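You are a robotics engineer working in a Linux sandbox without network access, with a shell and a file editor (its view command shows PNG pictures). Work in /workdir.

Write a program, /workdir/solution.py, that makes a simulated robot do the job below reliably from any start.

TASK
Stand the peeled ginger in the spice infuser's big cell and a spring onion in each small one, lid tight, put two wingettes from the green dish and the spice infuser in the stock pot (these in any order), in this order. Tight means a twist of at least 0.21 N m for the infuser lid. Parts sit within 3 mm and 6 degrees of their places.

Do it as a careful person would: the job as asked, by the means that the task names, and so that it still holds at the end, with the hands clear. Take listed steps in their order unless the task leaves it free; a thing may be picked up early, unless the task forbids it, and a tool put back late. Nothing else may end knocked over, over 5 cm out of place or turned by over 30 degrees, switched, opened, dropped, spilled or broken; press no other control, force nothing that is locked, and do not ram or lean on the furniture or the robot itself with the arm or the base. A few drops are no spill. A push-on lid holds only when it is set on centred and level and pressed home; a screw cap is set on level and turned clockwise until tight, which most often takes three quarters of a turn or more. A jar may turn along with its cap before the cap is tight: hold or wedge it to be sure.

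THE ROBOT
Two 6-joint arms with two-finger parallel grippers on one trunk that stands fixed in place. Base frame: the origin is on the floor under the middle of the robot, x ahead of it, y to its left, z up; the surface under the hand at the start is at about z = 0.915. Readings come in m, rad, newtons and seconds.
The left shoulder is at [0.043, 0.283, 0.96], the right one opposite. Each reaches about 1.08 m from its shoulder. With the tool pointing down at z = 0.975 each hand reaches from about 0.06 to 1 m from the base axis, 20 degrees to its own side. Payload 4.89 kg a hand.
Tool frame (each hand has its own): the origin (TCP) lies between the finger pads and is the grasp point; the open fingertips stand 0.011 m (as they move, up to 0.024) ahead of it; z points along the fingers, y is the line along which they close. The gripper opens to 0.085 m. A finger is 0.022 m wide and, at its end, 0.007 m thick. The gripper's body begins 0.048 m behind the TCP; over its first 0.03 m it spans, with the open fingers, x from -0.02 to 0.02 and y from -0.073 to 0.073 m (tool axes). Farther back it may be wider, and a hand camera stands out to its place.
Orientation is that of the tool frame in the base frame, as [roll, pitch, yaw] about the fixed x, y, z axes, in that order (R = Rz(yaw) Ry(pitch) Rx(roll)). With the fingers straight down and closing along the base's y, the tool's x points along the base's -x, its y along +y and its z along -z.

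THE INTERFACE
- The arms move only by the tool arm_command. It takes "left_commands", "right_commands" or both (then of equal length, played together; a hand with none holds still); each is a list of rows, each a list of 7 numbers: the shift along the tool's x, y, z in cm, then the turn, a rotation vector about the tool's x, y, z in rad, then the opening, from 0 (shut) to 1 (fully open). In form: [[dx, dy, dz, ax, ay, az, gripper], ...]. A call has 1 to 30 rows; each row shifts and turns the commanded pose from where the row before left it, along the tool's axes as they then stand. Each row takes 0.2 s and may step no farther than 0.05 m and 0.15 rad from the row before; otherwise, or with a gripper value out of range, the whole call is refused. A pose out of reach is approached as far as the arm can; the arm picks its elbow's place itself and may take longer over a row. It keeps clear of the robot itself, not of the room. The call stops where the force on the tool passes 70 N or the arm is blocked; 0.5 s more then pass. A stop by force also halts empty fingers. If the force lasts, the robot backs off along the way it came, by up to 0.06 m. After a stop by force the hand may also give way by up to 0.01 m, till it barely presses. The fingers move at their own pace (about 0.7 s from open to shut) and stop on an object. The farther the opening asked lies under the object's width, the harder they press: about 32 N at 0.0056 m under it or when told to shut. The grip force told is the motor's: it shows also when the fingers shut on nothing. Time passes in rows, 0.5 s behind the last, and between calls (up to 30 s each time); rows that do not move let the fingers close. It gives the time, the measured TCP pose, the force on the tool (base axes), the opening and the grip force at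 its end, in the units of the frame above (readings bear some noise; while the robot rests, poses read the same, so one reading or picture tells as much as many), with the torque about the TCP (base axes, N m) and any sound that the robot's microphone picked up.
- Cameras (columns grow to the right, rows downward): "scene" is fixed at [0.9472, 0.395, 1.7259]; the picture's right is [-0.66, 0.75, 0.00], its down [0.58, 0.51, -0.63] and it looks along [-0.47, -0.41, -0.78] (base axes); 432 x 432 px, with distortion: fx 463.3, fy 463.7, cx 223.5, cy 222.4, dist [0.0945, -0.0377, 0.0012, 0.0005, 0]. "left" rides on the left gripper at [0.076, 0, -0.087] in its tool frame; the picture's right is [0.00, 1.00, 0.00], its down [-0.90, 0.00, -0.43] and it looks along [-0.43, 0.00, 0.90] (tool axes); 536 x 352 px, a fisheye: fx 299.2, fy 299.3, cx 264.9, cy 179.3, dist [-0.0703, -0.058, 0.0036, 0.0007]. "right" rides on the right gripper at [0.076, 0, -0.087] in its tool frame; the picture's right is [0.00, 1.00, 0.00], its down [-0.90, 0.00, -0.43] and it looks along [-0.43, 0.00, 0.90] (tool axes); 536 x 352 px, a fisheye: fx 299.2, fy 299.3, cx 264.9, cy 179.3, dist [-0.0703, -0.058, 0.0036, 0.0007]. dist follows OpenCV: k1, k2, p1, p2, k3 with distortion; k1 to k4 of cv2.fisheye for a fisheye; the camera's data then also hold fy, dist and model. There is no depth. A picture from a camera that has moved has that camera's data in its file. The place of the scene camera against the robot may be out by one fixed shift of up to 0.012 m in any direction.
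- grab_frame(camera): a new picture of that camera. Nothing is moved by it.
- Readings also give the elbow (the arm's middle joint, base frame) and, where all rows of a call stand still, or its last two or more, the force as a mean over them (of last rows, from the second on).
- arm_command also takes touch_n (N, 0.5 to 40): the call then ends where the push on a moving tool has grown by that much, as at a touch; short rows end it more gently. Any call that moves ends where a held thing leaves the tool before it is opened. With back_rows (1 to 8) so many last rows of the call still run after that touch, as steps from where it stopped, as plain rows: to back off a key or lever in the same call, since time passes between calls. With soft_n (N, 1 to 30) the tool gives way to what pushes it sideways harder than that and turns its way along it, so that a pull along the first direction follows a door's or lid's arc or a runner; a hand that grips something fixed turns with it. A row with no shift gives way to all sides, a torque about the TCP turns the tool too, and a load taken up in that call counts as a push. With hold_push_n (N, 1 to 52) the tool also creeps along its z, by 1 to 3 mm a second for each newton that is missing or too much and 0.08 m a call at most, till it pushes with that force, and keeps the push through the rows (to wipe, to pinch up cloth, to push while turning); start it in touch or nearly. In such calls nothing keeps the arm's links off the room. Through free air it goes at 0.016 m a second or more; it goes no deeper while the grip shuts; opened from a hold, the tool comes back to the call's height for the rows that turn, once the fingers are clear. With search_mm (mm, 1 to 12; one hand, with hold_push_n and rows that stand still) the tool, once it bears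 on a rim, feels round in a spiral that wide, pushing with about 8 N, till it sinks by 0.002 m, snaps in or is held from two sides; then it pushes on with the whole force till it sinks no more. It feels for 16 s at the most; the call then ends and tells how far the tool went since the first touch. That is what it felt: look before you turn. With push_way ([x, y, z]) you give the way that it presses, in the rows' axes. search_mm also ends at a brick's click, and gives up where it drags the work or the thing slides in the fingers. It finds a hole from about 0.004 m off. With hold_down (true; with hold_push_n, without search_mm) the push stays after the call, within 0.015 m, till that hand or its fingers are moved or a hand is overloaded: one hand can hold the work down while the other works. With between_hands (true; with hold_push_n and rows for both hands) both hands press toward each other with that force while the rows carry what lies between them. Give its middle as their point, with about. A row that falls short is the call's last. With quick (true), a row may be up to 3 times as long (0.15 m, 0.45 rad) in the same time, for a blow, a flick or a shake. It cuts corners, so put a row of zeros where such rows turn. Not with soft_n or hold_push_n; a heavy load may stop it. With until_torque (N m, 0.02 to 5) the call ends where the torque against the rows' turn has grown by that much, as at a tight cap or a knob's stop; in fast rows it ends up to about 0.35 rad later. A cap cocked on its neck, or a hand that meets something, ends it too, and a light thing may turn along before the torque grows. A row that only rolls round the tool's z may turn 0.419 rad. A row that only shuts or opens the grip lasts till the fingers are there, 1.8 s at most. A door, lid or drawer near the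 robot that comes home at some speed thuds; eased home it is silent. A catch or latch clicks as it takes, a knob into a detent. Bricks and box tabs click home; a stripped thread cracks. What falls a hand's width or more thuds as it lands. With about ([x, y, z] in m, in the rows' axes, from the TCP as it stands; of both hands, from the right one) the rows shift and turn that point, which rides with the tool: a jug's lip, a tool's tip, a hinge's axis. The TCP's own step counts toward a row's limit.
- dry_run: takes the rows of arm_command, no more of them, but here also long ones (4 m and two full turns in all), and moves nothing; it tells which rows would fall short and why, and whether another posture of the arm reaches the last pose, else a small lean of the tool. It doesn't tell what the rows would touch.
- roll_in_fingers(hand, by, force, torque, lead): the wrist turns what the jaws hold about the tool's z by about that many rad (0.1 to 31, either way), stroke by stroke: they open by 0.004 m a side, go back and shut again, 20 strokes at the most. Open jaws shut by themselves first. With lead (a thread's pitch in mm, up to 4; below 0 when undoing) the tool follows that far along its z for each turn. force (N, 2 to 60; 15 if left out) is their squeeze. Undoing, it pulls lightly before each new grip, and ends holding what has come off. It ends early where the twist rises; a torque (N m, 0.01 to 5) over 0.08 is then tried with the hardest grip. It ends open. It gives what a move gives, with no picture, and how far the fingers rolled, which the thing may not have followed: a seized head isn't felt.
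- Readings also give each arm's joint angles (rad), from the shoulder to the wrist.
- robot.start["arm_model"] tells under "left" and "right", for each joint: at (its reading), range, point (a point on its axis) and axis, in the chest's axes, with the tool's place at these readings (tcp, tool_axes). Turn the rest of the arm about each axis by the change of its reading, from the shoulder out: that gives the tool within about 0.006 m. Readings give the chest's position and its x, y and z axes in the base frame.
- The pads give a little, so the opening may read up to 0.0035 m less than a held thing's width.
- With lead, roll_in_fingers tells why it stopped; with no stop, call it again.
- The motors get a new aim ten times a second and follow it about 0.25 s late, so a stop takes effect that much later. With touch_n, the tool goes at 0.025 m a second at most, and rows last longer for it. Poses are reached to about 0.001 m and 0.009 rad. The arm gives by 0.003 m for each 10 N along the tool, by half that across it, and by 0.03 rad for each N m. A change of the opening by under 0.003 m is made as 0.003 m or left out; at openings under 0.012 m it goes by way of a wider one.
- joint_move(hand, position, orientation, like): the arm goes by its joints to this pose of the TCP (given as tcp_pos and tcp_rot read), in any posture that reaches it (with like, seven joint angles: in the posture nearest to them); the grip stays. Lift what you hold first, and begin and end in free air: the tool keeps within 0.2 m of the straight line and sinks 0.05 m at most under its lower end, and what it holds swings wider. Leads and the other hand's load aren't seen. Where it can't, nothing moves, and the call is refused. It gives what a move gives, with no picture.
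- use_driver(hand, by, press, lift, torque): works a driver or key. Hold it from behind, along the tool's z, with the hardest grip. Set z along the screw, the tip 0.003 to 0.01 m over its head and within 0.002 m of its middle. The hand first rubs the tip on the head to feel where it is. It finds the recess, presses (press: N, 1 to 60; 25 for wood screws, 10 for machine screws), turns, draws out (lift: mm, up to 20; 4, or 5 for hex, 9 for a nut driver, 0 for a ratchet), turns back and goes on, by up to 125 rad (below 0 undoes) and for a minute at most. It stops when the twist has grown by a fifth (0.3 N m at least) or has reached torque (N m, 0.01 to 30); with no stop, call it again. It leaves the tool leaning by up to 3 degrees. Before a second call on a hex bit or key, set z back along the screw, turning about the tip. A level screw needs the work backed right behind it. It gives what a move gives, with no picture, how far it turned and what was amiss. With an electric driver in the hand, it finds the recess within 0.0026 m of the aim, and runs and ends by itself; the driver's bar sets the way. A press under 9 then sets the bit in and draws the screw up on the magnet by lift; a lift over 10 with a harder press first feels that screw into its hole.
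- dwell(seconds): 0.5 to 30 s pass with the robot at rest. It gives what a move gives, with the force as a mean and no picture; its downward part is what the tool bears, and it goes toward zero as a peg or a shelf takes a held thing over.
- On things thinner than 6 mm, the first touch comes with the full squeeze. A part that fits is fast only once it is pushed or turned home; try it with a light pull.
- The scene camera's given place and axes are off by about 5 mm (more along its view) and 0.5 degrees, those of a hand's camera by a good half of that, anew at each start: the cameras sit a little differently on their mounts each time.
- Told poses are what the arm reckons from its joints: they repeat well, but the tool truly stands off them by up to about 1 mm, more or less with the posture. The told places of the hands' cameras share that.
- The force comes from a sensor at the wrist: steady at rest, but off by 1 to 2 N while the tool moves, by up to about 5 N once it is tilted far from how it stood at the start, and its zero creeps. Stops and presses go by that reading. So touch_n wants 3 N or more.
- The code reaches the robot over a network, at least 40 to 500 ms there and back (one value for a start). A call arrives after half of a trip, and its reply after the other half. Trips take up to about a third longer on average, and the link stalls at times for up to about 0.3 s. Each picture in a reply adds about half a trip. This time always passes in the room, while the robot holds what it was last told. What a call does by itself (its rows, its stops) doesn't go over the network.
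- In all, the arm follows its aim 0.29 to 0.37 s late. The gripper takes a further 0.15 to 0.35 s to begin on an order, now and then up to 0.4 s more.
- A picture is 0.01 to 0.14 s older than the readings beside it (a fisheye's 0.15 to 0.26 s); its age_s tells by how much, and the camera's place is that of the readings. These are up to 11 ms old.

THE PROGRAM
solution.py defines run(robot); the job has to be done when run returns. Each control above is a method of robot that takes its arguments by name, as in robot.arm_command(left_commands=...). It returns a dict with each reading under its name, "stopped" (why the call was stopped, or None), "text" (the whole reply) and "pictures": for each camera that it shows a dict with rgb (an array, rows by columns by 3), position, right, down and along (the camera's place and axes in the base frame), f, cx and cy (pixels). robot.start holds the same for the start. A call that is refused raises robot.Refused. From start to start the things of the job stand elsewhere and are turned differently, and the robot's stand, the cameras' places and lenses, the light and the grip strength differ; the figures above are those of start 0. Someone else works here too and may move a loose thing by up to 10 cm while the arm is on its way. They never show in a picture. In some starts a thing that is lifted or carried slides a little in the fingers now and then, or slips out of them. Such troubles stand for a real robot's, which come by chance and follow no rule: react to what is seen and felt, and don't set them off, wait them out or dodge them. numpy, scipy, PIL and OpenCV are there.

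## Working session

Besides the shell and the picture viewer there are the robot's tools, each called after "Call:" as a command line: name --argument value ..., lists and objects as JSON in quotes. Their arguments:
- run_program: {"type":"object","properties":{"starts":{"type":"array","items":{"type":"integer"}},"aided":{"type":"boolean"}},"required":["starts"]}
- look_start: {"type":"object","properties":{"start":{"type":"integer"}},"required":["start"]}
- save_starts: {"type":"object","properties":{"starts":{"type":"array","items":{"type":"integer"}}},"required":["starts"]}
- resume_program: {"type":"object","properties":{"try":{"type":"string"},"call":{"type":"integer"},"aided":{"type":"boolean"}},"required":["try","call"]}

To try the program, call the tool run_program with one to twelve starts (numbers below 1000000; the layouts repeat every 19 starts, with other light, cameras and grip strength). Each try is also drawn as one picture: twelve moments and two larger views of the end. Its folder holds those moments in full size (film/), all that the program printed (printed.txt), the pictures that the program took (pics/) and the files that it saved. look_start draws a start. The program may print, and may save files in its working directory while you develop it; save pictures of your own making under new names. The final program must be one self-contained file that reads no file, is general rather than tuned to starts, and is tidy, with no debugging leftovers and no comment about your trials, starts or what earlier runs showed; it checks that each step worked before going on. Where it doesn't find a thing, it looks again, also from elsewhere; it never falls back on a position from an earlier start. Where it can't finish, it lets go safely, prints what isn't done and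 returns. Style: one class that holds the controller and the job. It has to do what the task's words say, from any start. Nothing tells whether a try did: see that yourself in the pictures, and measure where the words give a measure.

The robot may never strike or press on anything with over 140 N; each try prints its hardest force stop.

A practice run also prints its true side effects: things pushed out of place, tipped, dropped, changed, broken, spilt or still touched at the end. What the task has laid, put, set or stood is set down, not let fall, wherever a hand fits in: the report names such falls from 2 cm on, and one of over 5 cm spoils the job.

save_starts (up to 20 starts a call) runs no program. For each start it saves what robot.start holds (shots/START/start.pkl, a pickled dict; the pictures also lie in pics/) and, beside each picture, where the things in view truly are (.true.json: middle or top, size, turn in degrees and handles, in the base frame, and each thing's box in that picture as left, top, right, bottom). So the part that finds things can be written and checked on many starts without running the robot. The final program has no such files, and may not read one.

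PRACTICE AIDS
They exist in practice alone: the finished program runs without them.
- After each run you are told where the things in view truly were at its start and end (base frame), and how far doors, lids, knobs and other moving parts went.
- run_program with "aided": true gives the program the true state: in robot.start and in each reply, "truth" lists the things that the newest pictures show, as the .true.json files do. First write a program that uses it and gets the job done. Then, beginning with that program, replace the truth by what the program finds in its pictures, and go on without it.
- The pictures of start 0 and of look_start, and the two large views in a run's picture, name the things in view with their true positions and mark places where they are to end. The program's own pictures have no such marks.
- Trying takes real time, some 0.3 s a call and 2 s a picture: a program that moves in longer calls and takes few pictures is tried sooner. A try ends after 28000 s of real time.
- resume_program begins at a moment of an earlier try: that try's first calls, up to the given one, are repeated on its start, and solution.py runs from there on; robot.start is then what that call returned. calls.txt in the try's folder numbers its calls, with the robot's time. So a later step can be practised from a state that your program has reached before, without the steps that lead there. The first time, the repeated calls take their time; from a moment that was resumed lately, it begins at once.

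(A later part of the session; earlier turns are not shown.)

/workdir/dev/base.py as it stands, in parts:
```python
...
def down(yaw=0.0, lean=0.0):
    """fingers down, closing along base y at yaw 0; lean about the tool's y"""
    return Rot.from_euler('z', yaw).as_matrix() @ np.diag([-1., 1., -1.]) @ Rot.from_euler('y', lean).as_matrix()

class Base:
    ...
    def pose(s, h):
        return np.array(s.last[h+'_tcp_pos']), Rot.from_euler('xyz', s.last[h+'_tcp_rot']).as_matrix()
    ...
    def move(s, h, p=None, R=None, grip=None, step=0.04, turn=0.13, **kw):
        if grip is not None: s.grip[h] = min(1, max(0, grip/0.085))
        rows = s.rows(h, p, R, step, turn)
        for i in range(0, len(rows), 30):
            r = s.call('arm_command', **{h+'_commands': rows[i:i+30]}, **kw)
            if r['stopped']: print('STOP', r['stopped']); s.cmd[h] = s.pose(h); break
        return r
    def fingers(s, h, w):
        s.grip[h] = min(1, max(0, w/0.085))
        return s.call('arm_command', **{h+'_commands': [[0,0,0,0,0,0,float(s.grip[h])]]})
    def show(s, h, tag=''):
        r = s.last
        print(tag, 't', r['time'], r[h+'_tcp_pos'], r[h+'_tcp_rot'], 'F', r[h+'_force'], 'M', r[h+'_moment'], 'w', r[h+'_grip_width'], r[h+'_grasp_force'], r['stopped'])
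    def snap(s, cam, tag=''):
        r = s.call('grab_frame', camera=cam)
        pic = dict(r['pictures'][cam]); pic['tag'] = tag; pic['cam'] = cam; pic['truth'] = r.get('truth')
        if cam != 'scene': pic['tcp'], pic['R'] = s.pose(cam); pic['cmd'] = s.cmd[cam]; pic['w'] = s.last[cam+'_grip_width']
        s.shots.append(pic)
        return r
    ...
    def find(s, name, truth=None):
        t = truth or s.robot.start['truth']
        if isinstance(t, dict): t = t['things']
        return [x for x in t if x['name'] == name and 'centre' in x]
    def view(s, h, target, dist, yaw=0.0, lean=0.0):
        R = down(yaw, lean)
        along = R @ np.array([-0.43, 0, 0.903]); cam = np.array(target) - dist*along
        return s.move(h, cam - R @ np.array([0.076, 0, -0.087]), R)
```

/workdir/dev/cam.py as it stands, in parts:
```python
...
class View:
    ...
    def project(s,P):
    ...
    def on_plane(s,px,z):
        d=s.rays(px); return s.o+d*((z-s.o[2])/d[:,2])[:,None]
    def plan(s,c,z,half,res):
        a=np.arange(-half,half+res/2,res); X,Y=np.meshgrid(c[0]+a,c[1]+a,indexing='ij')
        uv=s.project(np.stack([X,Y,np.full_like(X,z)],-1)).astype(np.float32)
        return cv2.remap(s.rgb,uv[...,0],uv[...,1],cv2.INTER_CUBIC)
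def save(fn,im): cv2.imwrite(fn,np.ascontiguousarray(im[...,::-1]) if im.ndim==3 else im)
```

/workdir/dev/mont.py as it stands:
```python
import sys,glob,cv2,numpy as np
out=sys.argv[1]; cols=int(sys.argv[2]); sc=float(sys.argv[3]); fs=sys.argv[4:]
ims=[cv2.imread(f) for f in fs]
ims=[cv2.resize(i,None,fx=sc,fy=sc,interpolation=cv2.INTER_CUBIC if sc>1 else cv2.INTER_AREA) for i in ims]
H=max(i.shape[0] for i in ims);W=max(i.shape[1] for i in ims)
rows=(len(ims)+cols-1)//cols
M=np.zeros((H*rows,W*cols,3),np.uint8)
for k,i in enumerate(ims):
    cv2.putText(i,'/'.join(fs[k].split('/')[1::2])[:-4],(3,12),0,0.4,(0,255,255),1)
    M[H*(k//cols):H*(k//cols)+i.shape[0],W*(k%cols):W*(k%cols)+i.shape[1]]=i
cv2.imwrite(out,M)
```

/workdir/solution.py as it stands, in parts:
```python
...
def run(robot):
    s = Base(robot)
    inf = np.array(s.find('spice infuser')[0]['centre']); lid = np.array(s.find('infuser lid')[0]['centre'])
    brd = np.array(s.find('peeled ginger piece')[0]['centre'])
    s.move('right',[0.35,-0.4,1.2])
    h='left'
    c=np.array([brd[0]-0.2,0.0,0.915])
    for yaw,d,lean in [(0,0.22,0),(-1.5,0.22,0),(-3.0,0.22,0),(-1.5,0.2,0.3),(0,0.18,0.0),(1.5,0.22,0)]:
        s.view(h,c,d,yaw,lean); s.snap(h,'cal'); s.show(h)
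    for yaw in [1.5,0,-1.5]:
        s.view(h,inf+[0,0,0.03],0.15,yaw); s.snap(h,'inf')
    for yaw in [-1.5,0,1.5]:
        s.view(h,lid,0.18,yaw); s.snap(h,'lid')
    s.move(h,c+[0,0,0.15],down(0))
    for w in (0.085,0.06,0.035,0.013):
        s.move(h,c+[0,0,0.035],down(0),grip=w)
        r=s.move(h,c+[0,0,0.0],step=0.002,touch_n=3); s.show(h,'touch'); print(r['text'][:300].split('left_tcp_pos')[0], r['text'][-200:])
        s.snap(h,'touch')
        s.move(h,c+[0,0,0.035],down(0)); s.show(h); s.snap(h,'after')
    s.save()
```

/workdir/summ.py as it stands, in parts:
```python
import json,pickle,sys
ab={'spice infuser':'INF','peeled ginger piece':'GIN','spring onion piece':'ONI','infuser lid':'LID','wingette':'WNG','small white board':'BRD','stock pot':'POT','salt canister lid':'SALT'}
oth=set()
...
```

```bash
cd /workdir; grep ^touch runs/004_start1/printed.txt | cut -c1-130; cat > /tmp/a.py <<'E'
import sys; sys.path.insert(0,'/workdir/dev')
from cam import *; import pickle
np.set_printoptions(precision=4,suppress=True,linewidth=200)
S=pickle.load(open('runs/004_start1/shots.pkl','rb'))
for p in S:
    c,R=p['cmd']; print(p['tag'],R.T@(p['position']-c), R.T@p['along'], R.T@p['right'], (p['tcp']-c)*1000)
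E
python3 /tmp/a.py; python3 dev/mont.py pics/m.png 3 1 $(ls runs/004_start1/pics/*.png | grep -v 000_ | head -12)
```

```text
touch t 47.5 [0.4225, -0.0, 0.9256] [3.14, -0.002, 3.14] F [-0.4, 1.1, 1.7] M [-0.18, -0.04, 0.02] w 0.0851 0.2 stopped in row 15 
touch t 53.1 [0.4223, 0.0, 0.9337] [-3.138, 0.002, 3.14] F [-0.2, 0.2, 1.2] M [-0.03, -0.04, 0.0] w 0.0605 0.3 stopped in row 11 (
touch t 58.3 [0.4232, -0.0001, 0.9377] [3.14, -0.002, -3.136] F [-0.1, 0.7, 1.0] M [-0.1, -0.02, 0.02] w 0.0353 0.1 stopped in row
touch t 63.5 [0.4229, 0.0003, 0.9391] [3.14, -0.002, 3.138] F [-0.5, 0.4, 0.6] M [-0.04, -0.04, 0.02] w 0.0132 0.1 stopped in row 
cal [ 0.0768  0.0003 -0.0868] [-0.4299  0.0002  0.9028] [-0.0015  1.     -0.0009] [-0.8   0.   -0.36]
cal [ 0.0769 -0.0005 -0.0871] [-0.4299  0.0031  0.9029] [ 0.0038  1.     -0.0015] [0.0157 0.2466 0.34  ]
cal [ 0.0762 -0.0003 -0.0866] [-0.4313 -0.0016  0.9022] [0.0042 1.     0.0037] [-0.3139 -0.0248  0.14  ]
cal [ 0.0776 -0.     -0.086 ] [-0.4331 -0.      0.9014] [-0.0032  1.     -0.0014] [ 0.0191  0.462  -0.0747]
cal [ 0.0765  0.0007 -0.0875] [-0.4297 -0.0008  0.9029] [-0.0005  1.      0.0006] [-0.4   0.1   0.26]
cal [ 0.0762 -0.0004 -0.0866] [-0.4338 -0.0003  0.901 ] [0.0035 1.0001 0.0021] [0.0157 0.1534 0.24  ]
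inf [ 0.0759  0.0003 -0.0859] [-0.4341  0.0007  0.9008] [ 0.0013  0.9999 -0.0002] [-0.7135  0.3288  0.25  ]
inf [ 0.0769  0.001  -0.0871] [-0.43   -0.0007  0.9028] [-0.0004  1.      0.0005] [-0.8   0.5   0.05]
inf [ 0.0766  0.     -0.0869] [-0.431  -0.0031  0.9023] [-0.0014  1.      0.0027] [-0.5135 -0.2288  0.35  ]
lid [ 0.0776 -0.0011 -0.0861] [-0.4327 -0.0022  0.9014] [-0.0002  1.      0.0023] [-1.501   0.7035 -0.54  ]
lid [ 0.0772  0.0005 -0.0864] [-0.4312 -0.0004  0.9022] [0.0001 1.     0.0004] [-0.9   0.3  -0.04]
lid [ 0.0763  0.0009 -0.0862] [-0.4321  0.0013  0.9018] [-0.0018  1.     -0.0023] [-1.201  -0.0035 -0.34  ]
touch [ 0.0762  0.0002 -0.0866] [-0.4311  0.0001  0.9022] [-0.0004  1.     -0.0004] [0. 0. 0.]
after [ 0.0771  0.0012 -0.0867] [-0.432  -0.0045  0.9019] [-0.0021  1.      0.004 ] [-0.9  0.1  0.2]
touch [ 0.0762  0.0004 -0.0868] [-0.4297 -0.0001  0.903 ] [-0.001   1.     -0.0004] [0. 0. 0.]
after [ 0.076   0.0002 -0.0861] [-0.4288  0.0036  0.9034] [ 0.0049  1.     -0.0017] [ 0.   0.7 -0.2]
touch [ 0.0763  0.0005 -0.0867] [-0.4312 -0.0005  0.9022] [-0.0008  1.      0.0002] [0. 0. 0.]
after [ 0.076   0.0007 -0.0871] [-0.4293 -0.0003  0.9031] [-0.0036  1.     -0.0013] [0.1 0.  0.2]
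touch [ 0.0765  0.0003 -0.0865] [-0.4308 -0.0004  0.9024] [-0.      1.      0.0004] [0. 0. 0.]
after [ 0.0756  0.     -0.0865] [-0.4294 -0.0005  0.9031] [-0.0039  1.     -0.0013] [ 0.5 -0.5 -0.2]
```

View /workdir/pics/m.png

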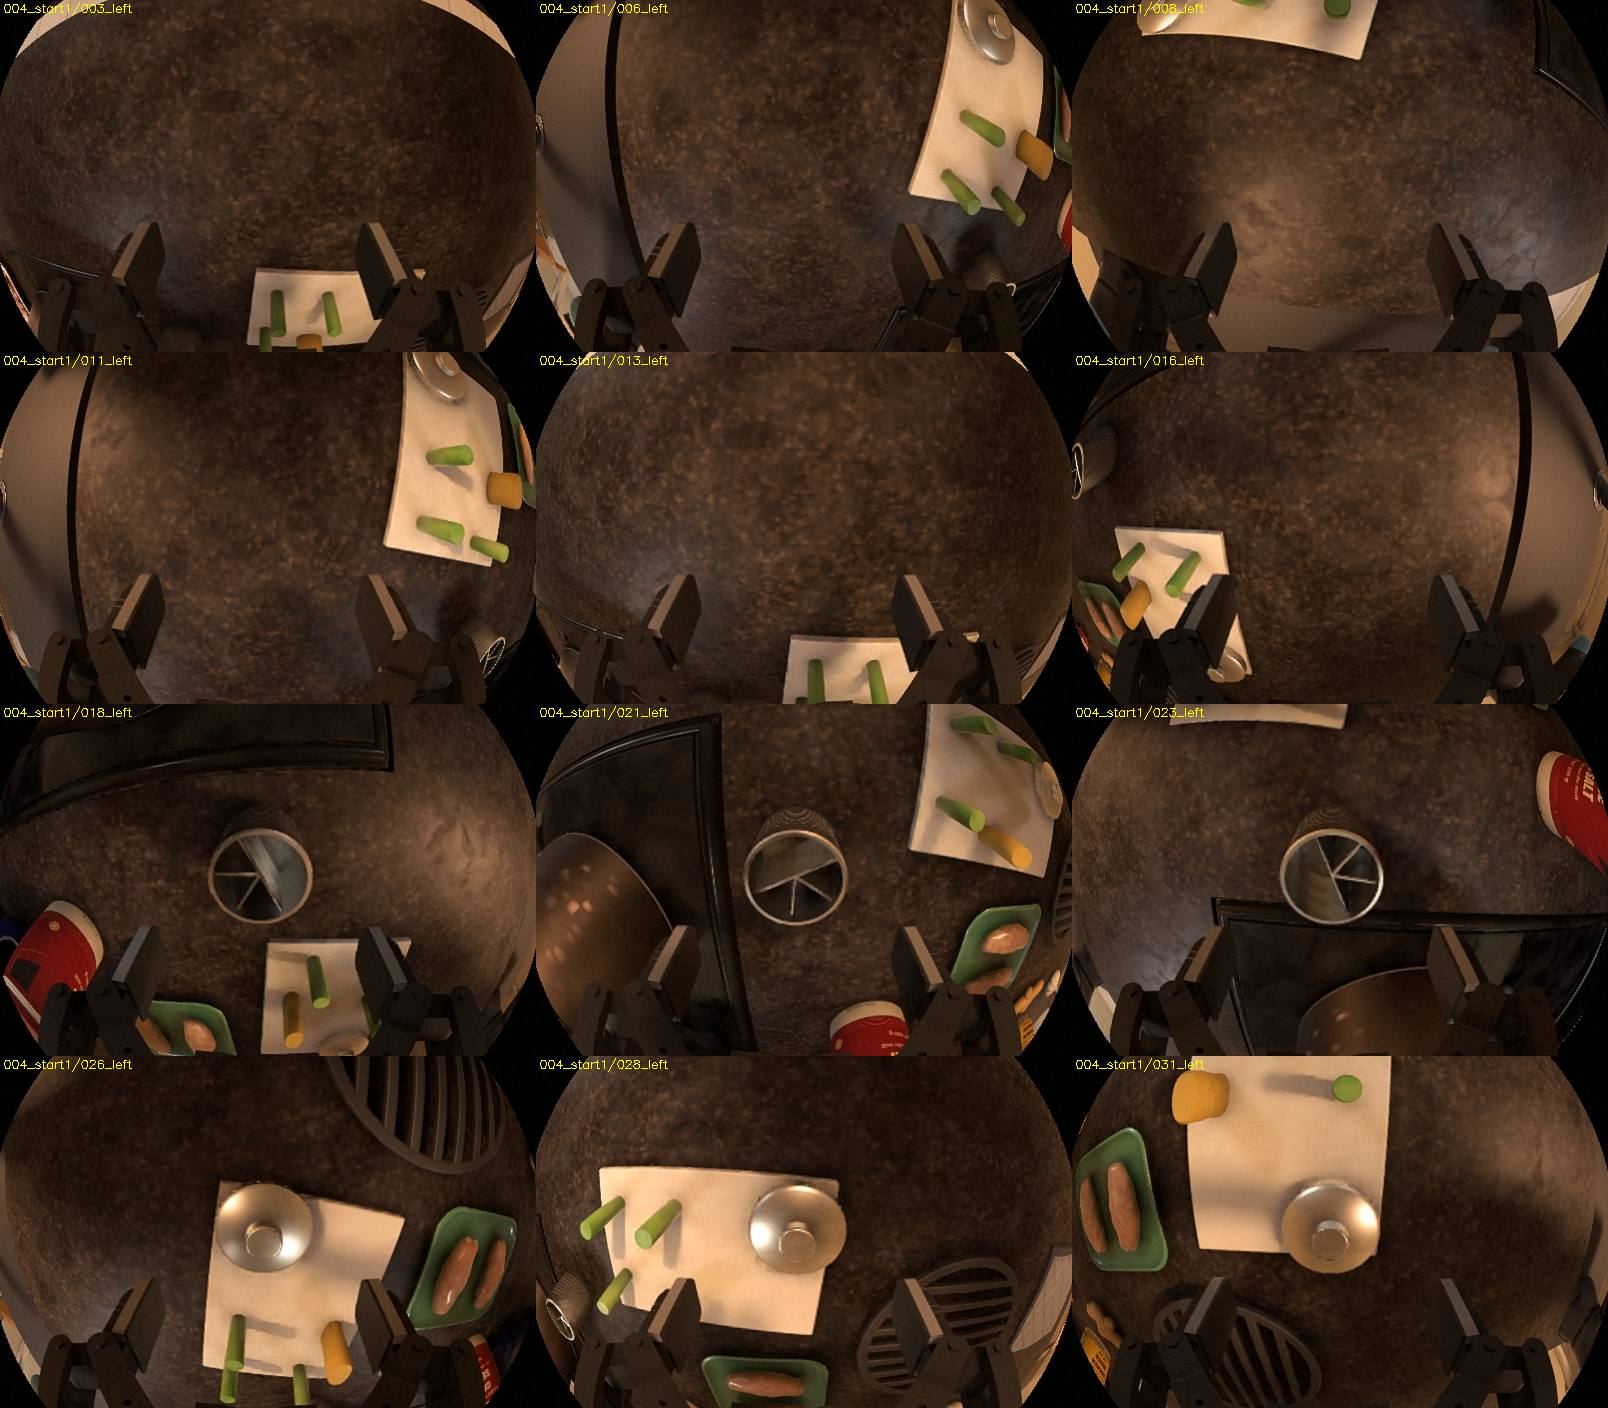

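```bash
cd /workdir; cat > dev/cal.py <<'E'
from cam import *
from scipy.optimize import least_squares
def calibrate(pics,c,Z=0.915,free_z=False):
    fix=np.zeros(6); res=0.0008; half=0.13; c=np.array(c[:2])
    for reach in (20,4):
        V=[View(p,fix) for p in pics]; G=[];ok=[]
        a=np.arange(-half,half+res/2,res); X,Y=np.meshgrid(c[0]+a,c[1]+a,indexing='ij'); P=np.stack([X,Y,np.full_like(X,Z)],-1)
        for v in V:
            g=np.log(v.plan(c,Z,half,res).astype(np.float32).sum(2)+30)
            G.append(np.clip(cv2.GaussianBlur(g,(0,0),1)-cv2.GaussianBlur(g,(0,0),5),-.15,.15))
            uv=v.project(P); m=(uv[...,1]>3)&(np.abs(uv[...,0]-265)<200)&((uv[...,1]<205)|((np.abs(uv[...,0]-265)<80)&(uv[...,1]<320)))
            ok.append(cv2.erode(m.astype(np.uint8),np.ones((41,41)))>0)
        M=[];h=16
        for i in range(len(V)):
            for j in range(i):
                pa=[];pb=[]
                for r in range(h+reach,len(a)-h-reach-1,20):
                    for q in range(h+reach,len(a)-h-reach-1,20):
                        if not(ok[i][r,q] and ok[j][r,q]): continue
                        sc=cv2.matchTemplate(G[j][r-h-reach:r+h+reach+1,q-h-reach:q+h+reach+1],G[i][r-h:r+h+1,q-h:q+h+1],cv2.TM_CCOEFF_NORMED)
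                        u,w=np.unravel_index(sc.argmax(),sc.shape)
                        if sc[u,w]<0.55 or min(u,w)<1 or max(u,w)>=2*reach: continue
                        f=lambda l,m,r:0.5*(l-r)/(l-2*m+r)
                        d=np.array([u-reach+f(*sc[u-1:u+2,w]),w-reach+f(*sc[u,w-1:w+2]),0])*res
                        pa.append(V[i].project(P[r,q]));pb.append(V[j].project(P[r,q]+d))
                if pa: M.append((i,j,np.array(pa),np.array(pb)))
        def resid(x):
            W=[View(p,x[:6]) for p in pics]; z=x[6] if free_z else Z
            return np.concatenate([(W[i].on_plane(pa,z)-W[j].on_plane(pb,z))[:,:2].ravel() for i,j,pa,pb in M])*1000
        o=least_squares(resid,np.r_[fix,Z] if free_z else fix,loss='cauchy',f_scale=1.0 if reach>5 else 0.4,x_scale=0.003); fix=o.x[:6]
        if free_z: Z=o.x[6]
        print(len(o.fun)//2,np.round(fix*1000,2),Z,np.median(np.abs(o.fun)))
    W=[View(p,fix) for p in pics]
    return fix
if __name__=='__main__':
    import pickle
    S=pickle.load(open('runs/004_start1/shots.pkl','rb'))
    C=[p for p in S if p['tag']=='cal']; A=[p for p in S if p['tag']=='after']
    fix=calibrate(C,[0.423,0]); calibrate(C,[0.423,0],free_z=True); calibrate(C[:3],[0.423,0]); calibrate(C[3:],[0.423,0]); calibrate(C+A[:1],[0.423,0]); calibrate(C+A[:1],[0.423,0],free_z=True)
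    ims=[]
    for z in (0.975,0.965):
        row=[]
        for p in S:
            if p['tag']=='inf':
                im=View(p,fix).plan([0.64,-0.098],z,0.04,0.0002).copy(); im=np.clip(im*1.6,0,255).astype(np.uint8)
                cv2.circle(im,(200,200),135,(0,255,0),1); cv2.drawMarker(im,(200,200),(0,255,0)); row.append(im)
        ims.append(np.hstack(row))
    save('pics/m.png',np.vstack(ims))
E
time python3 dev/cal.py
```

```text
1305 [  0.14  -0.19   0.2   -8.69  13.35 -28.15] 0.915 0.25448626368864724
1467 [  0.1   -0.13   0.14  -8.46  13.56 -28.78] 0.915 0.24649325292227553
1305 [ -0.17   0.22  -1.47  -9.34  14.75 -31.53] 0.9163922536565127 0.22777833544040949
1468 [ -0.23   0.28  -1.72  -9.09  15.09 -32.26] 0.9163744002151047 0.22429113466772937
264 [ -75.41   29.06   -8.55   -6.62  363.32 -752.06] 0.915 0.17970760563743027
348 [ -93.31   37.12  -55.34   -6.31  374.05 -772.42] 0.915 0.13801041900704872
233 [  1.64  -0.85  -1.14 -11.99   6.19 -16.07] 0.915 0.16273700723672818
263 [  1.66  -0.81  -1.4  -11.7    6.2  -17.32] 0.915 0.15602234096226408
1626 [ -0.16  -0.16  -1.19  -8.59  14.69 -28.26] 0.915 0.22877688852519612
1790 [ -0.18  -0.16  -1.25  -8.63  14.8  -28.81] 0.915 0.22724562575404844
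1626 [ -0.5    0.33  -2.62  -8.88  16.22 -31.73] 0.9163803712196021 0.20344922611220023
1802 [ -0.53   0.34  -2.67  -8.84  16.36 -32.15] 0.9163766681999004 0.20543545175784328
real	0m7.917s
user	0m9.115s
sys	0m0.437s
```

View /workdir/pics/m.png

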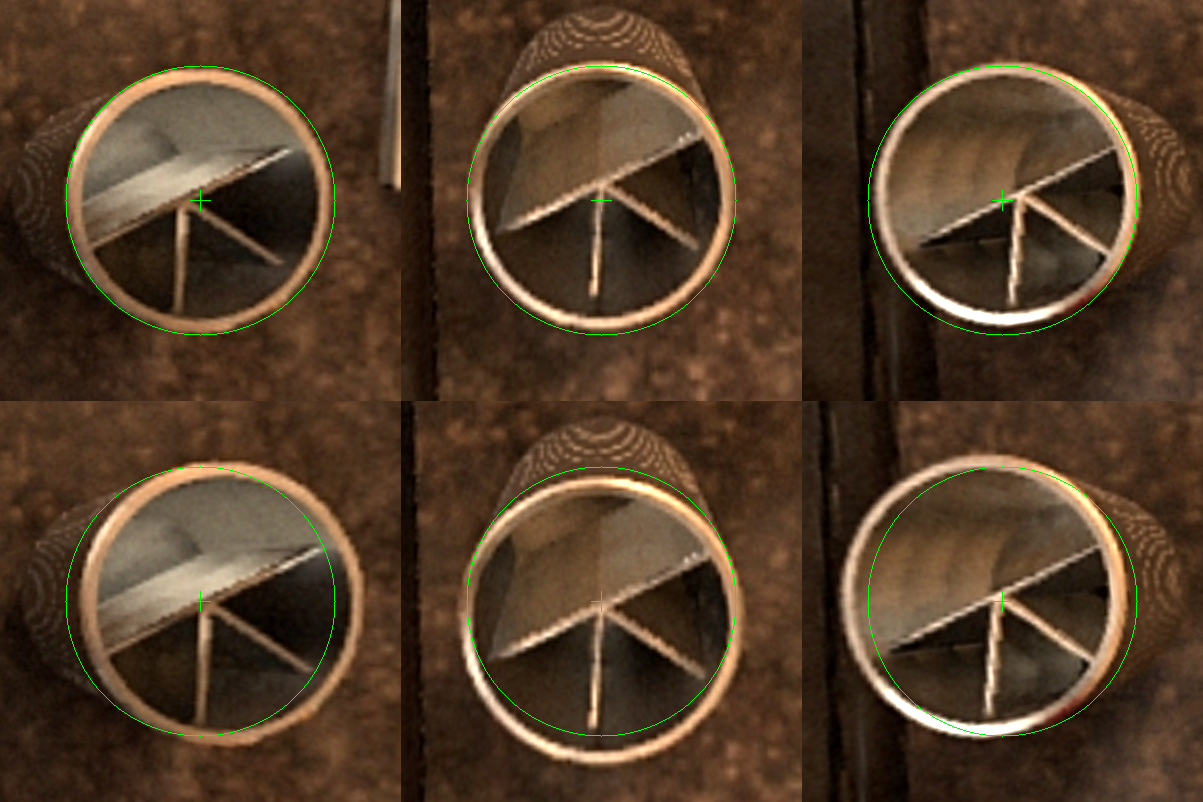

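```bash
cd /workdir; python3 - <<'E'
s=open('dev/base.py').read()
s=s.replace("print('STOP', r['stopped']);","print('STOP', r['stopped'][:70]);").replace("r[h+'_grasp_force'], r['stopped'])","r[h+'_grasp_force'], r.get('sound',''), [l for l in r['text'].split('\\n') if not l.startswith(('left','right','chest','time','stopped in'))])")
s+='''    def exact(s, h, p, R, **kw):
        p = np.array(p, float); s.move(h, p, R, **kw)
        for _ in range(2):
            q, Q = s.pose(h); e = (p + R[:,2]*0.05) - (q + Q[:,2]*0.05)
            if np.linalg.norm(e) < 0.0003: break
            s.move(h, s.cmd[h][0] + e)
        q, Q = s.pose(h); print('  err', np.round(((p + R[:,2]*0.05) - (q + Q[:,2]*0.05))*1000,1), _)
    def now(s, name): return s.find(name, s.truth)
    def tell(s, *names):
        print('   ', [(t['name'][:8], t['centre'], t.get('yaw'), t.get('tilt')) for n in names for t in s.now(n)])
def tip(w): return 0.024 - 0.0572*(1-np.sqrt(1-((w/2-0.0062)/0.0572)**2))
def V(*a): return np.array(a, float)
'''
open('dev/base.py','w').write(s)
E
cat > dev/e3.py <<'E'
def run(robot):
    s = Base(robot)
    I = s.find('spice infuser')[0]; inf = np.array(I['centre'])
    G = s.find('peeled ginger piece')[0]
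    s.move('right',[0.35,-0.4,1.2])
    h='left'
    c=np.array([G['centre'][0]-0.2,0.0,0.915])
    for dx,dy,yaw,d,lean in [(-0.03,0.08,0,0.26,0),(-0.03,-0.08,0,0.26,0.3),(0,0,0,0.15,0),(0.05,0,-1.5,0.2,-0.2),(-0.05,0,-3.0,0.22,0),(0,0,-1.5,0.15,0)]:
        s.view(h,c+[dx,dy,0],d,yaw,lean); s.snap(h,'cal')
    y=np.radians(I['yaw'])
    s.move(h,V(*inf[:2],1.03),down(y)); s.snap(h,'inf pre')
    s.exact(h,V(*inf[:2],0.965),down(y)); s.fingers(h,0.05); s.show(h,'inf')
    s.move(h,V(*inf[:2],0.985)); s.snap(h,'inf held'); s.show(h); s.exact(h,V(*c[:2],0.97),down(0)); s.move(h,V(*c[:2],0.96),step=0.002,touch_n=3); s.show(h); s.fingers(h,0.07)
    s.move(h,V(*c[:2],1.04)); s.snap(h,'inf'); s.tell('spice infuser')
    jobs=[(G,0.016,np.pi,0.012)]+[(o,0.013,a,0.0167) for o,a in zip(s.find('spring onion piece'),(-np.pi/3,0,np.pi/3))]
    for T,w,a,rad in jobs:
        p=np.array(T['centre']); y=np.radians(T['yaw'])-np.pi/2 if T is G else a
        s.move(h,V(*p[:2],1.03),down(y),grip=0.04); s.snap(h,'pre')
        z=0.972-0.008+0.024
        s.exact(h,V(*p[:2],z),down(y),step=0.015); s.fingers(h,w-0.003); s.show(h,'grip')
        s.move(h,V(*p[:2],z+0.06),step=0.02); s.show(h); s.snap(h,'held')
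        I=s.now('spice infuser')[0]; ci=np.array(I['centre']); b=np.radians(I['yaw'])+a
        q=ci[:2]+rad*V(np.cos(b),np.sin(b)); R=down(b+np.pi/2 if T is G else b)
        s.exact(h,V(*q,z+0.057),R); s.snap(h,'over'); s.tell(T['name'])
        s.move(h,V(*q,1.0),R,step=0.004,touch_n=3); s.show(h,'in')
        s.fingers(h,0.025); s.move(h,V(*q,1.04),grip=0.04); s.snap(h,'after'); s.tell('spice infuser',T['name'])
    s.save()
E
cat dev/base.py dev/e3.py > solution.py
```

```text
(no output)
```

Call:
run_program --starts '[0]' --aided true

```text
start 0: the program ran to its end; ended at 152 s after 92 calls; force stops 0; side effects: none; picture: runs/005_start0/film.png
truly, at the start (base frame, m): spice infuser middle [0.407, 0.123, 0.945], turned -98.0 degrees; peeled ginger piece middle [0.6, 0.155, 0.947], turned 0.0 degrees; spring onion piece middle [0.522, 0.157, 0.947], turned -90.0 degrees; spring onion piece middle [0.522, 0.107, 0.947], turned -90.0 degrees; spring onion piece middle [0.586, 0.103, 0.947], turned -90.0 degrees; infuser lid middle [0.56, 0.228, 0.937], turned -90.0 degrees; wingette middle [0.742, 0.218, 0.931], turned -86.0 degrees; wingette middle [0.678, 0.218, 0.931], turned -94.0 degrees; small white board middle [0.56, 0.175, 0.919], turned -90.0 degrees; stock pot middle [0.68, -0.217, 1.003], turned -90.0 degrees; chicken wing middle [0.633, -0.254, 0.94]; trivet middle [0.62, 0.39, 0.924], turned -90.0 degrees; salt canister lid middle [0.789, 0.077, 1.06], turned -28.0 degrees
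truly, at the end (base frame, m): spice infuser middle [0.402, 0.0, 0.945], turned -3.0 degrees; peeled ginger piece middle [0.392, 0.0, 0.943], turned -3.0 degrees; spring onion piece middle [0.41, -0.014, 0.943], turned -92.0 degrees; spring onion piece middle [0.419, -0.001, 0.943], turned -93.0 degrees; spring onion piece middle [0.411, 0.013, 0.943], turned -87.0 degrees; infuser lid middle [0.56, 0.228, 0.937], turned -90.0 degrees; wingette middle [0.742, 0.218, 0.931], turned -86.0 degrees; wingette middle [0.678, 0.218, 0.931], turned -94.0 degrees; small white board middle [0.56, 0.175, 0.919], turned -90.0 degrees; chicken wing middle [0.633, -0.254, 0.94]; stock pot middle [0.68, -0.217, 1.003], turned -90.0 degrees; green dish middle [0.71, 0.218, 0.921], turned -90.0 degrees; salt canister lid middle [0.789, 0.077, 1.06], turned -28.0 degrees; red salt canister middle [0.789, 0.077, 0.989], turned -28.0 degrees; chicken wing middle [0.578, -0.582, 0.937]; chicken wing middle [0.636, -0.478, 0.938]
truly, parts that move: top pantry drawers pan drawer slides from 0 (shut) to 475 (open) mm: 0 at the start, 0 to 0 on the way, 0 at the end
]
  err [-0.3 -0.4  0.5] 1
    [('peeled g', [0.391, 0.001, 1.004], -2.0, 1)]
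in t 70.4 [0.3907, 0.0002, 1.0003] [3.136, -0.003, 1.534] F [0.6, -0.3, -0.2] M [0.05, 0.11, 0.01] w 0.0156 11.6  []
    [('spice in', [0.402, 0.0, 0.945], -2.0, 0), ('peeled g', [0.391, 0.0, 0.943], -2.0, 0)]
  err [0.2 0.7 0.6] 1
grip t 84.2 [0.5217, 0.1561, 0.9873] [3.136, 0.003, 2.089] F [0.1, 0.3, 0.3] M [-0.06, 0.03, -0.01] w 0.0128 11.1  []
 t 86.3 [0.5221, 0.1568, 1.0495] [3.136, 0.003, 2.089] F [0.6, -0.2, -0.5] M [0.04, 0.08, -0.02] w 0.0128 10.8  []
  err [-0.1 -0.7  1. ] 1
    [('spring o', [0.411, -0.014, 1.004], -92.0, 0), ('spring o', [0.522, 0.107, 0.947], -90.0, 0), ('spring o', [0.586, 0.103, 0.947], -90.0, 0)]
in t 95.9 [0.4102, -0.0151, 1.0007] [3.136, -0.004, 2.059] F [0.0, 0.2, 0.4] M [-0.04, 0.0, 0.01] w 0.0128 11.6  []
    [('spice in', [0.402, 0.0, 0.945], -2.0, 0), ('spring o', [0.41, -0.014, 0.943], -91.0, 0), ('spring o', [0.522, 0.107, 0.947], -90.0, 0), ('spring o', [0.586, 0.103, 0.947], -90.0, 0)]
  err [-0.1 -0.4 -0.2] 1
grip t 110.5 [0.5225, 0.1065, 0.9881] [-3.142, 0.002, -3.142] F [0.1, 0.1, 0.5] M [-0.02, 0.01, -0.02] w 0.0128 11.6  []
 t 112.3 [0.5219, 0.107, 1.0486] [-3.14, 0.002, -3.142] F [0.4, 0.1, -0.7] M [-0.03, 0.08, -0.01] w 0.0128 11.1  []
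  err [ 1.  -0.2 -0.2] 1
    [('spring o', [0.41, -0.014, 0.943], -91.0, 0), ('spring o', [0.417, 0.0, 1.005], -92.0, 0), ('spring o', [0.586, 0.103, 0.947], -90.0, 0)]
in t 121.8 [0.4189, -0.0004, 1.0009] [3.14, 0.004, 3.108] F [0.6, 0.2, -0.3] M [-0.03, 0.09, 0.0] w 0.0128 11.4  []
    [('spice in', [0.402, 0.0, 0.945], -2.0, 0), ('spring o', [0.41, -0.014, 0.943], -91.0, 0), ('spring o', [0.419, 0.0, 0.943], -92.0, 0), ('spring o', [0.586, 0.103, 0.947], -90.0, 0)]
  err [-0.1 -1.   0.1] 1
grip t 135.7 [0.5858, 0.104, 0.9879] [-3.136, 0.003, -2.096] F [0.2, -0.1, -0.4] M [0.02, 0.03, 0.0] w 0.0128 10.5  []
 t 137.6 [0.5863, 0.1034, 1.0493] [-3.136, 0.003, -2.096] F [0.2, -0.1, -0.7] M [0.01, 0.02, -0.02] w 0.0128 10.9  []
  err [ 0.2 -0.2 -1. ] 1
    [('spring o', [0.41, -0.014, 0.943], -91.0, 0), ('spring o', [0.419, 0.0, 0.943], -92.0, 0), ('spring o', [0.411, 0.013, 1.004], -91.0, 0)]
in t 147.2 [0.4109, 0.0143, 1.0015] [-3.138, -0.002, -2.133] F [-0.5, 0.1, 0.2] M [-0.02, -0.05, -0.01] w 0.0128 10.1  []
    [('spice in', [0.402, 0.0, 0.945], -3.0, 0), ('spring o', [0.41, -0.014, 0.943], -92.0, 0), ('spring o', [0.419, -0.001, 0.943], -93.0, 0), ('spring o', [0.411, 0.013, 0.943], -87.0, 0)]
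```

```bash
cd /workdir; head -14 runs/005_start0/printed.txt | cut -c1-200; python3 dev/mont.py pics/m.png 3 1 $(ls runs/005_start0/pics/*.png | grep -v 000_ | sed -n '8p;10p;12p;13p;14p;15p;16p;24p;25p')
```

```text
  err [ 0.5  0.9 -0.1] 1
inf t 33.1 [0.4063, 0.1223, 0.9652] [-3.14, 0.001, 1.428] F [0.5, 0.3, 0.0] M [-0.05, 0.05, 0.0] w 0.054 18.9  []
 t 34.4 [0.4076, 0.1235, 0.9838] [-3.14, 0.001, 1.428] F [0.0, -0.3, -1.0] M [0.04, 0.0, -0.01] w 0.054 19.1  []
  err [-1.   0.2 -0.1] 1
STOP stopped in row 4 (left hand): the force on the tool changed by as much
 t 43.5 [0.4007, 0.0001, 0.9662] [3.141, -0.003, 3.14] F [-0.3, -0.5, -0.2] M [0.04, -0.03, -0.01] w 0.054 19.1  []
    [('spice in', [0.402, 0.0, 0.945], -2.0, 0)]
  err [-0.6 -0.1 -0.1] 1
grip t 58.4 [0.6004, 0.1548, 0.9882] [3.14, -0.004, 1.571] F [0.0, 0.0, -0.3] M [0.0, 0.01, 0.0] w 0.0156 12.0  []
 t 60.3 [0.5999, 0.1548, 1.0488] [3.14, -0.004, 1.571] F [0.2, -0.1, -1.1] M [0.01, 0.03, 0.0] w 0.0156 11.5  []
  err [-0.3 -0.4  0.5] 1
    [('peeled g', [0.391, 0.001, 1.004], -2.0, 1)]
in t 70.4 [0.3907, 0.0002, 1.0003] [3.136, -0.003, 1.534] F [0.6, -0.3, -0.2] M [0.05, 0.11, 0.01] w 0.0156 11.6  []
    [('spice in', [0.402, 0.0, 0.945], -2.0, 0), ('peeled g', [0.391, 0.0, 0.943], -2.0, 0)]
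```

View /workdir/pics/m.png

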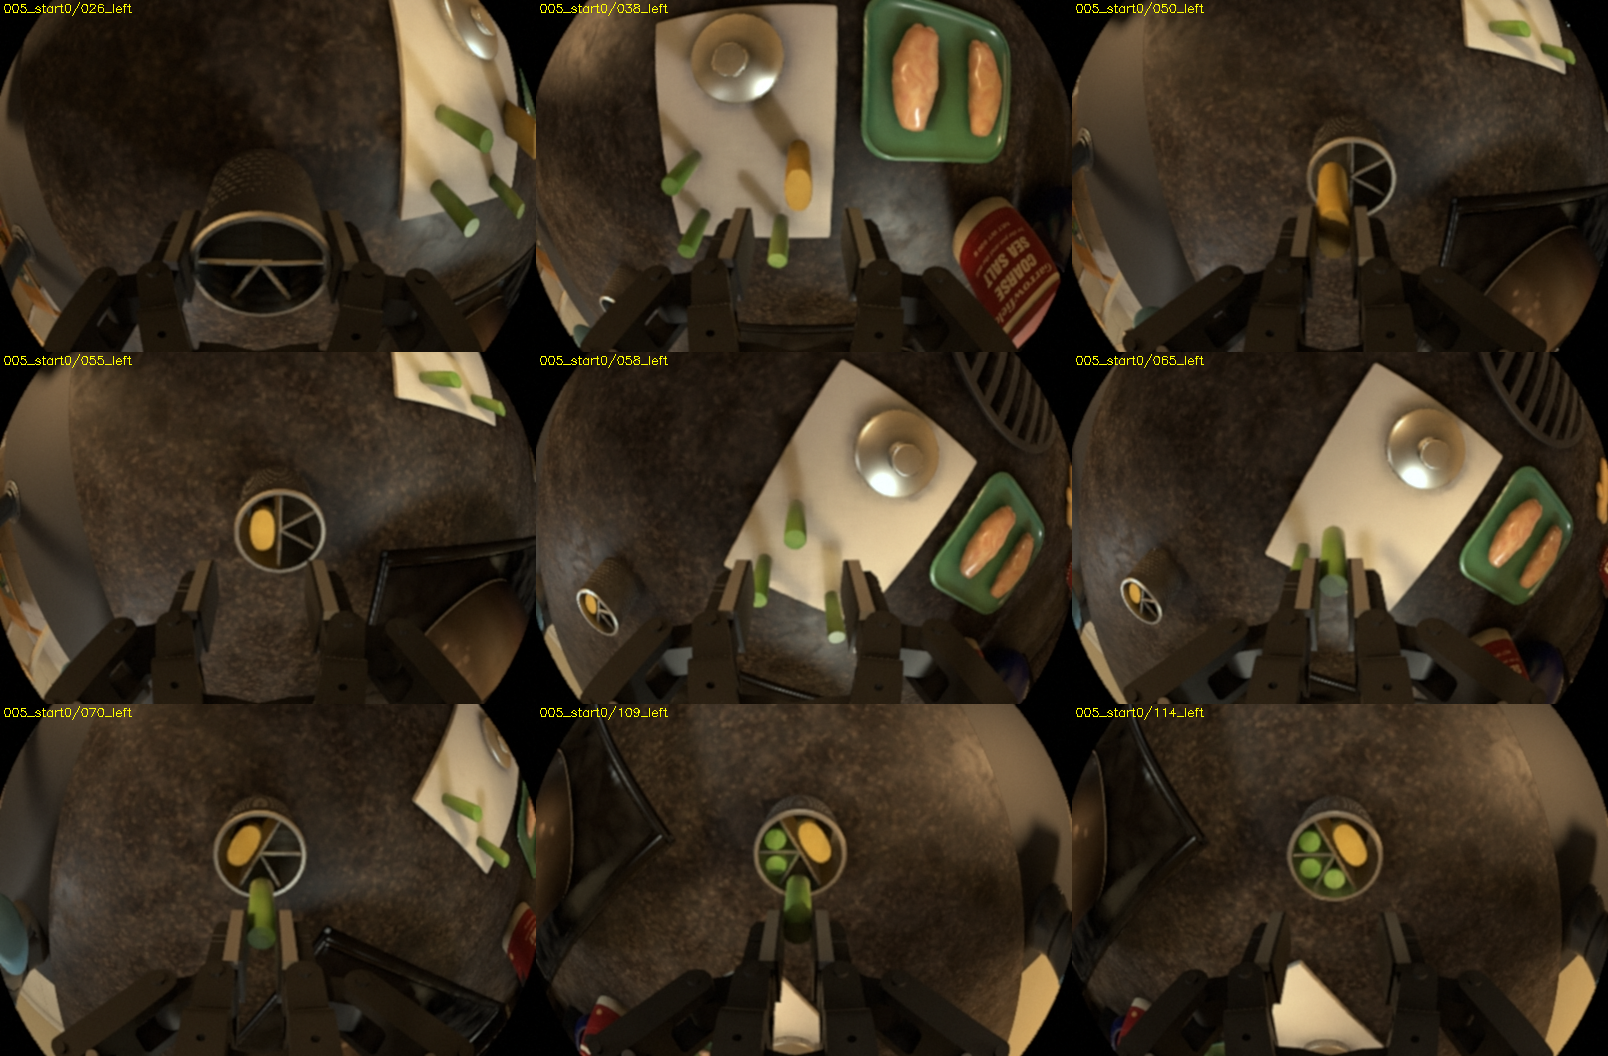

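View /workdir/runs/005_start0/film.png

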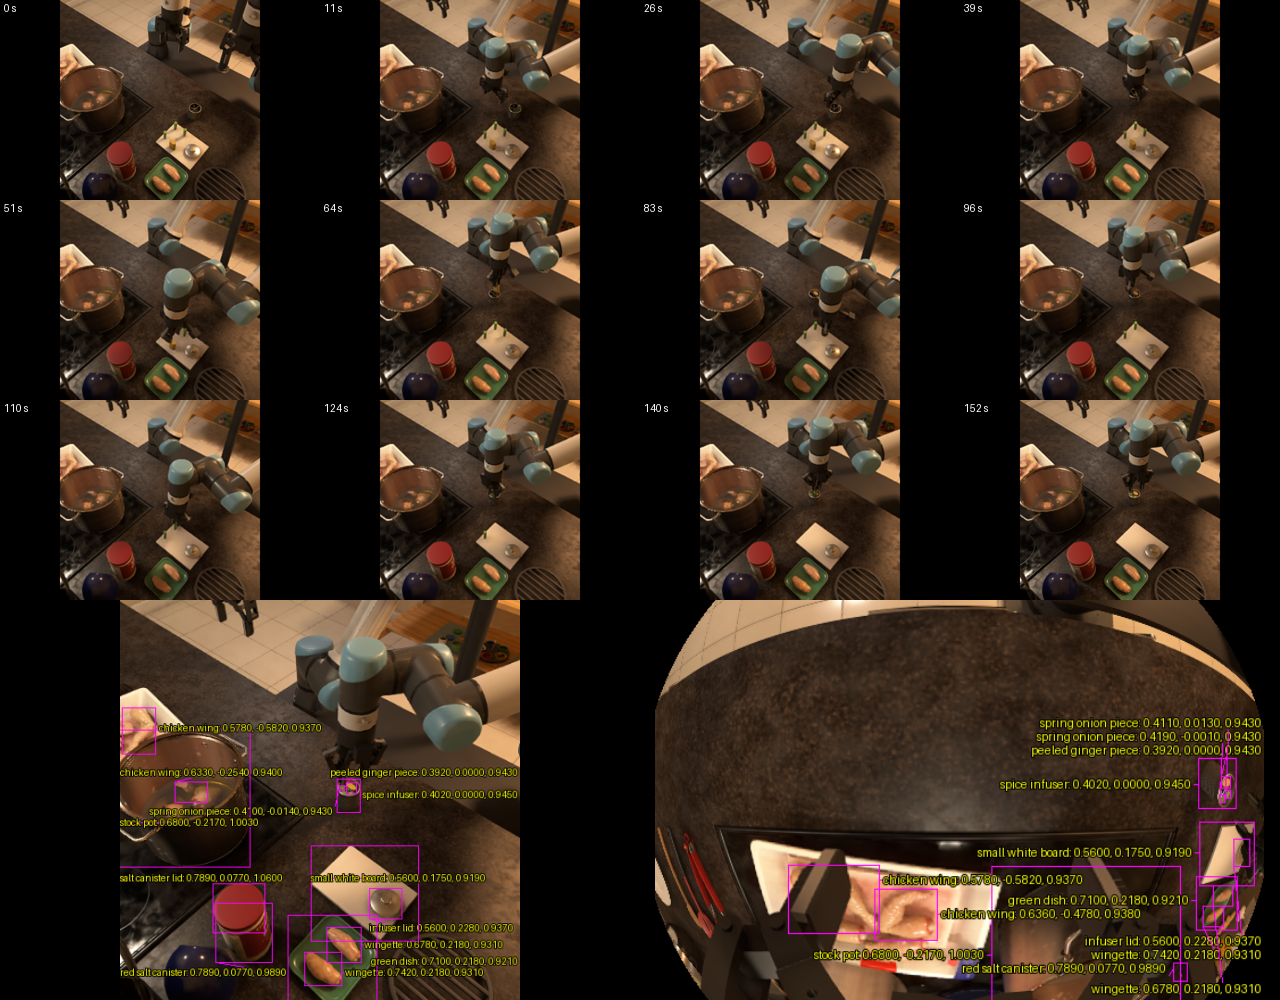

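```bash
cd /workdir; python3 - <<'E'
s=open('dev/cal.py').read()
s=s.replace("    W=[View(p,fix) for p in pics]\n    return fix","""    def resid2(x,mode):
        W=[View(p,x[:6]) for p in pics]
        for k,w in enumerate(W):
            if 'i' in mode:
                w.K[0,0]*=1+x[6]; w.K[1,1]*=1+x[6]+x[10]; w.K[0,2]+=x[7]*300; w.K[1,2]+=x[8]*300; w.d=w.d+[x[9],0,0,0]
            if 'p' in mode: w.o=w.o+x[12+6*k:15+6*k]; w.A=w.A@Rot.from_rotvec(x[15+6*k:18+6*k]).as_matrix()
        z=Z+(x[11] if 'z' in mode else 0)
        return np.r_[np.concatenate([(W[i].on_plane(pa,z)-W[j].on_plane(pb,z))[:,:2].ravel() for i,j,pa,pb in M])*1000, x[6:12]*10, x[12:]*1000]
    if more:
      for mode in ['','z','i','iz','p','ip']:
        o=least_squares(resid2,np.r_[fix,np.zeros(6+6*len(pics))],loss='cauchy',f_scale=0.3,x_scale=0.003,args=(mode,))
        print(mode,np.round(o.x[:12]*1000,2),np.median(np.abs(o.fun)))
        if 'p' in mode: print(np.round(o.x[12:].reshape(-1,6)*1000,2))
    return fix""").replace("free_z=False","free_z=False,more=False")
s=s[:s.index("if __name__")]
open('dev/cal.py','w').write(s)
E
cat > /tmp/a.py <<'E'
import sys; sys.path.insert(0,'/workdir/dev')
from cal import *; import pickle
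np.set_printoptions(precision=4,suppress=True,linewidth=200)
S=pickle.load(open('runs/004_start1/shots.pkl','rb'))
calibrate([p for p in S if p['tag']=='cal']+[p for p in S if p['tag']=='after'][:1],[0.423,0],more=True)
S=pickle.load(open('runs/005_start0/shots.pkl','rb'))
fix=calibrate([p for p in S if p['tag']=='cal'],[0.4,0],more=True)
S=pickle.load(open('runs/003_start0/shots.pkl','rb'))
ims=[]
a=np.linspace(0,2*np.pi,60)
for p in S[4:6]:
    v=View(p,fix); c=v.project([0.56,0.228,0.937]).astype(int); k=5
    im=cv2.resize(p['rgb'][c[1]-65:c[1]+65,c[0]-65:c[0]+65],None,fx=k,fy=k,interpolation=cv2.INTER_CUBIC)
    for r,z in [(0.0305,0.923),(0.0305,0.935),(0.01,0.951),(0.01,0.943)]:
        for q in v.project(np.c_[0.56+r*np.cos(a),0.228+r*np.sin(a),z+0*a]):
            cv2.circle(im,tuple(((q-c+65.5)*k).astype(int)),1,(0,255,0),-1)
    ims.append(im)
save('pics/m.png',np.hstack(ims))
E
python3 /tmp/a.py
```

```text
1626 [ -0.16  -0.16  -1.19  -8.59  14.69 -28.26] 0.915 0.22877688852519612
1790 [ -0.18  -0.16  -1.25  -8.63  14.8  -28.81] 0.915 0.22724562575404844
 [ -0.18  -0.19  -1.31  -8.73  14.77 -28.59   0.     0.     0.     0.     0.     0.  ] 0.2237962381574088
z [ -0.54   0.33  -2.65  -8.87  16.42 -32.3    0.     0.     0.     0.     0.     1.35] 0.20646063917892366
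i [ -0.11  -0.27  -1.61 -11.31  20.59 -26.19   4.61   6.01   2.15  -2.92   1.06   0.  ] 0.21398474148071056
iz [ -0.42   0.21  -2.55 -12.31  21.92 -29.36   0.5    5.83   2.98  -2.75   1.28   1.29] 0.2010841454978124
p [  0.2   -0.06 218.83  -6.5   -1.63   2.32  -0.     0.     0.     0.    -0.     0.  ] 0.0005241076059799097
[[  1.07   0.03   0.11  -0.     0.     0.  ]
 [ -0.04  -0.44  -0.18  -0.    -0.     0.  ]
 [  0.29   0.07   0.16   0.    -0.     0.  ]
 [ -0.06   2.31  19.96   0.    -0.    -0.  ]
 [-16.29  -0.16  35.45   0.    -0.    -0.  ]
 [ -0.15   0.    -0.1    0.     0.    -0.  ]
 [-17.58   0.16  76.31  -0.     0.     0.  ]]
ip [  0.2   -0.05 218.81  -6.14  -1.46   2.29   0.09   0.1    0.26  -0.05  -0.5   -0.  ] 0.0005285287881754298
[[  1.07   0.03   0.11  -0.     0.     0.  ]
 [ -0.04  -0.44  -0.18  -0.    -0.     0.  ]
 [  0.29   0.07   0.16   0.    -0.     0.  ]
 [ -0.06   2.31  19.96   0.    -0.    -0.  ]
 [-16.29  -0.16  35.45   0.    -0.    -0.  ]
 [ -0.15   0.    -0.1    0.     0.    -0.  ]
 [-17.58   0.16  76.3   -0.     0.     0.  ]]
915 [ 2.22  1.08 -2.61 -0.94 -2.69  0.58] 0.915 0.09760913710848279
1002 [ 2.21  1.12 -2.63 -0.81 -2.68  0.59] 0.915 0.09466818737809439
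 [ 2.21  1.12 -2.63 -0.81 -2.67  0.6   0.    0.    0.    0.    0.    0.  ] 0.09251347772534779
z [ 2.24  1.4  -3.1  -0.51 -2.69 -0.46  0.    0.    0.    0.    0.    0.54] 0.08591244226555106
i [ 2.17  0.95 -2.27 -2.3  -2.14  0.58 -1.66  0.36  0.72 -0.25  1.82  0.  ] 0.07524278731901174
iz [ 2.19  1.13 -2.53 -2.33 -2.63 -0.05 -1.82 -0.07  1.    0.13  1.74  0.32] 0.07347269375996765
p [ 2.03  1.3  -2.54  1.04 -2.26  0.33  0.    0.   -0.   -0.   -0.   -0.  ] 0.04571796042639534
[[ 0.02 -0.05  0.27  0.04  0.13 -0.2 ]
 [ 0.15  0.09 -0.06  0.06  0.1   0.01]
 [-0.1   0.03 -0.14  0.01 -0.1   0.29]
 [-0.12  0.12  0.2  -0.69  0.05 -0.06]
 [ 0.11 -0.07 -0.09 -2.86 -0.04  0.21]
 [-0.04 -0.13 -0.1   0.03 -0.15 -0.71]]
ip [ 2.03  1.39 -2.56  0.49 -2.21 -0.13  0.32 -0.01  1.02 -0.57 -0.63  0.  ] 0.04665077278556869
[[-0.01 -0.06  0.28  0.    0.14 -0.31]
 [ 0.22  0.09 -0.05  0.03  0.07  0.09]
 [-0.09  0.04 -0.16  0.01 -0.09  0.3 ]
 [-0.13  0.13  0.23 -0.55  0.09 -0.18]
 [ 0.11 -0.07 -0.1  -3.07 -0.06  0.24]
 [-0.04 -0.14 -0.11  0.13 -0.16 -0.83]]
```

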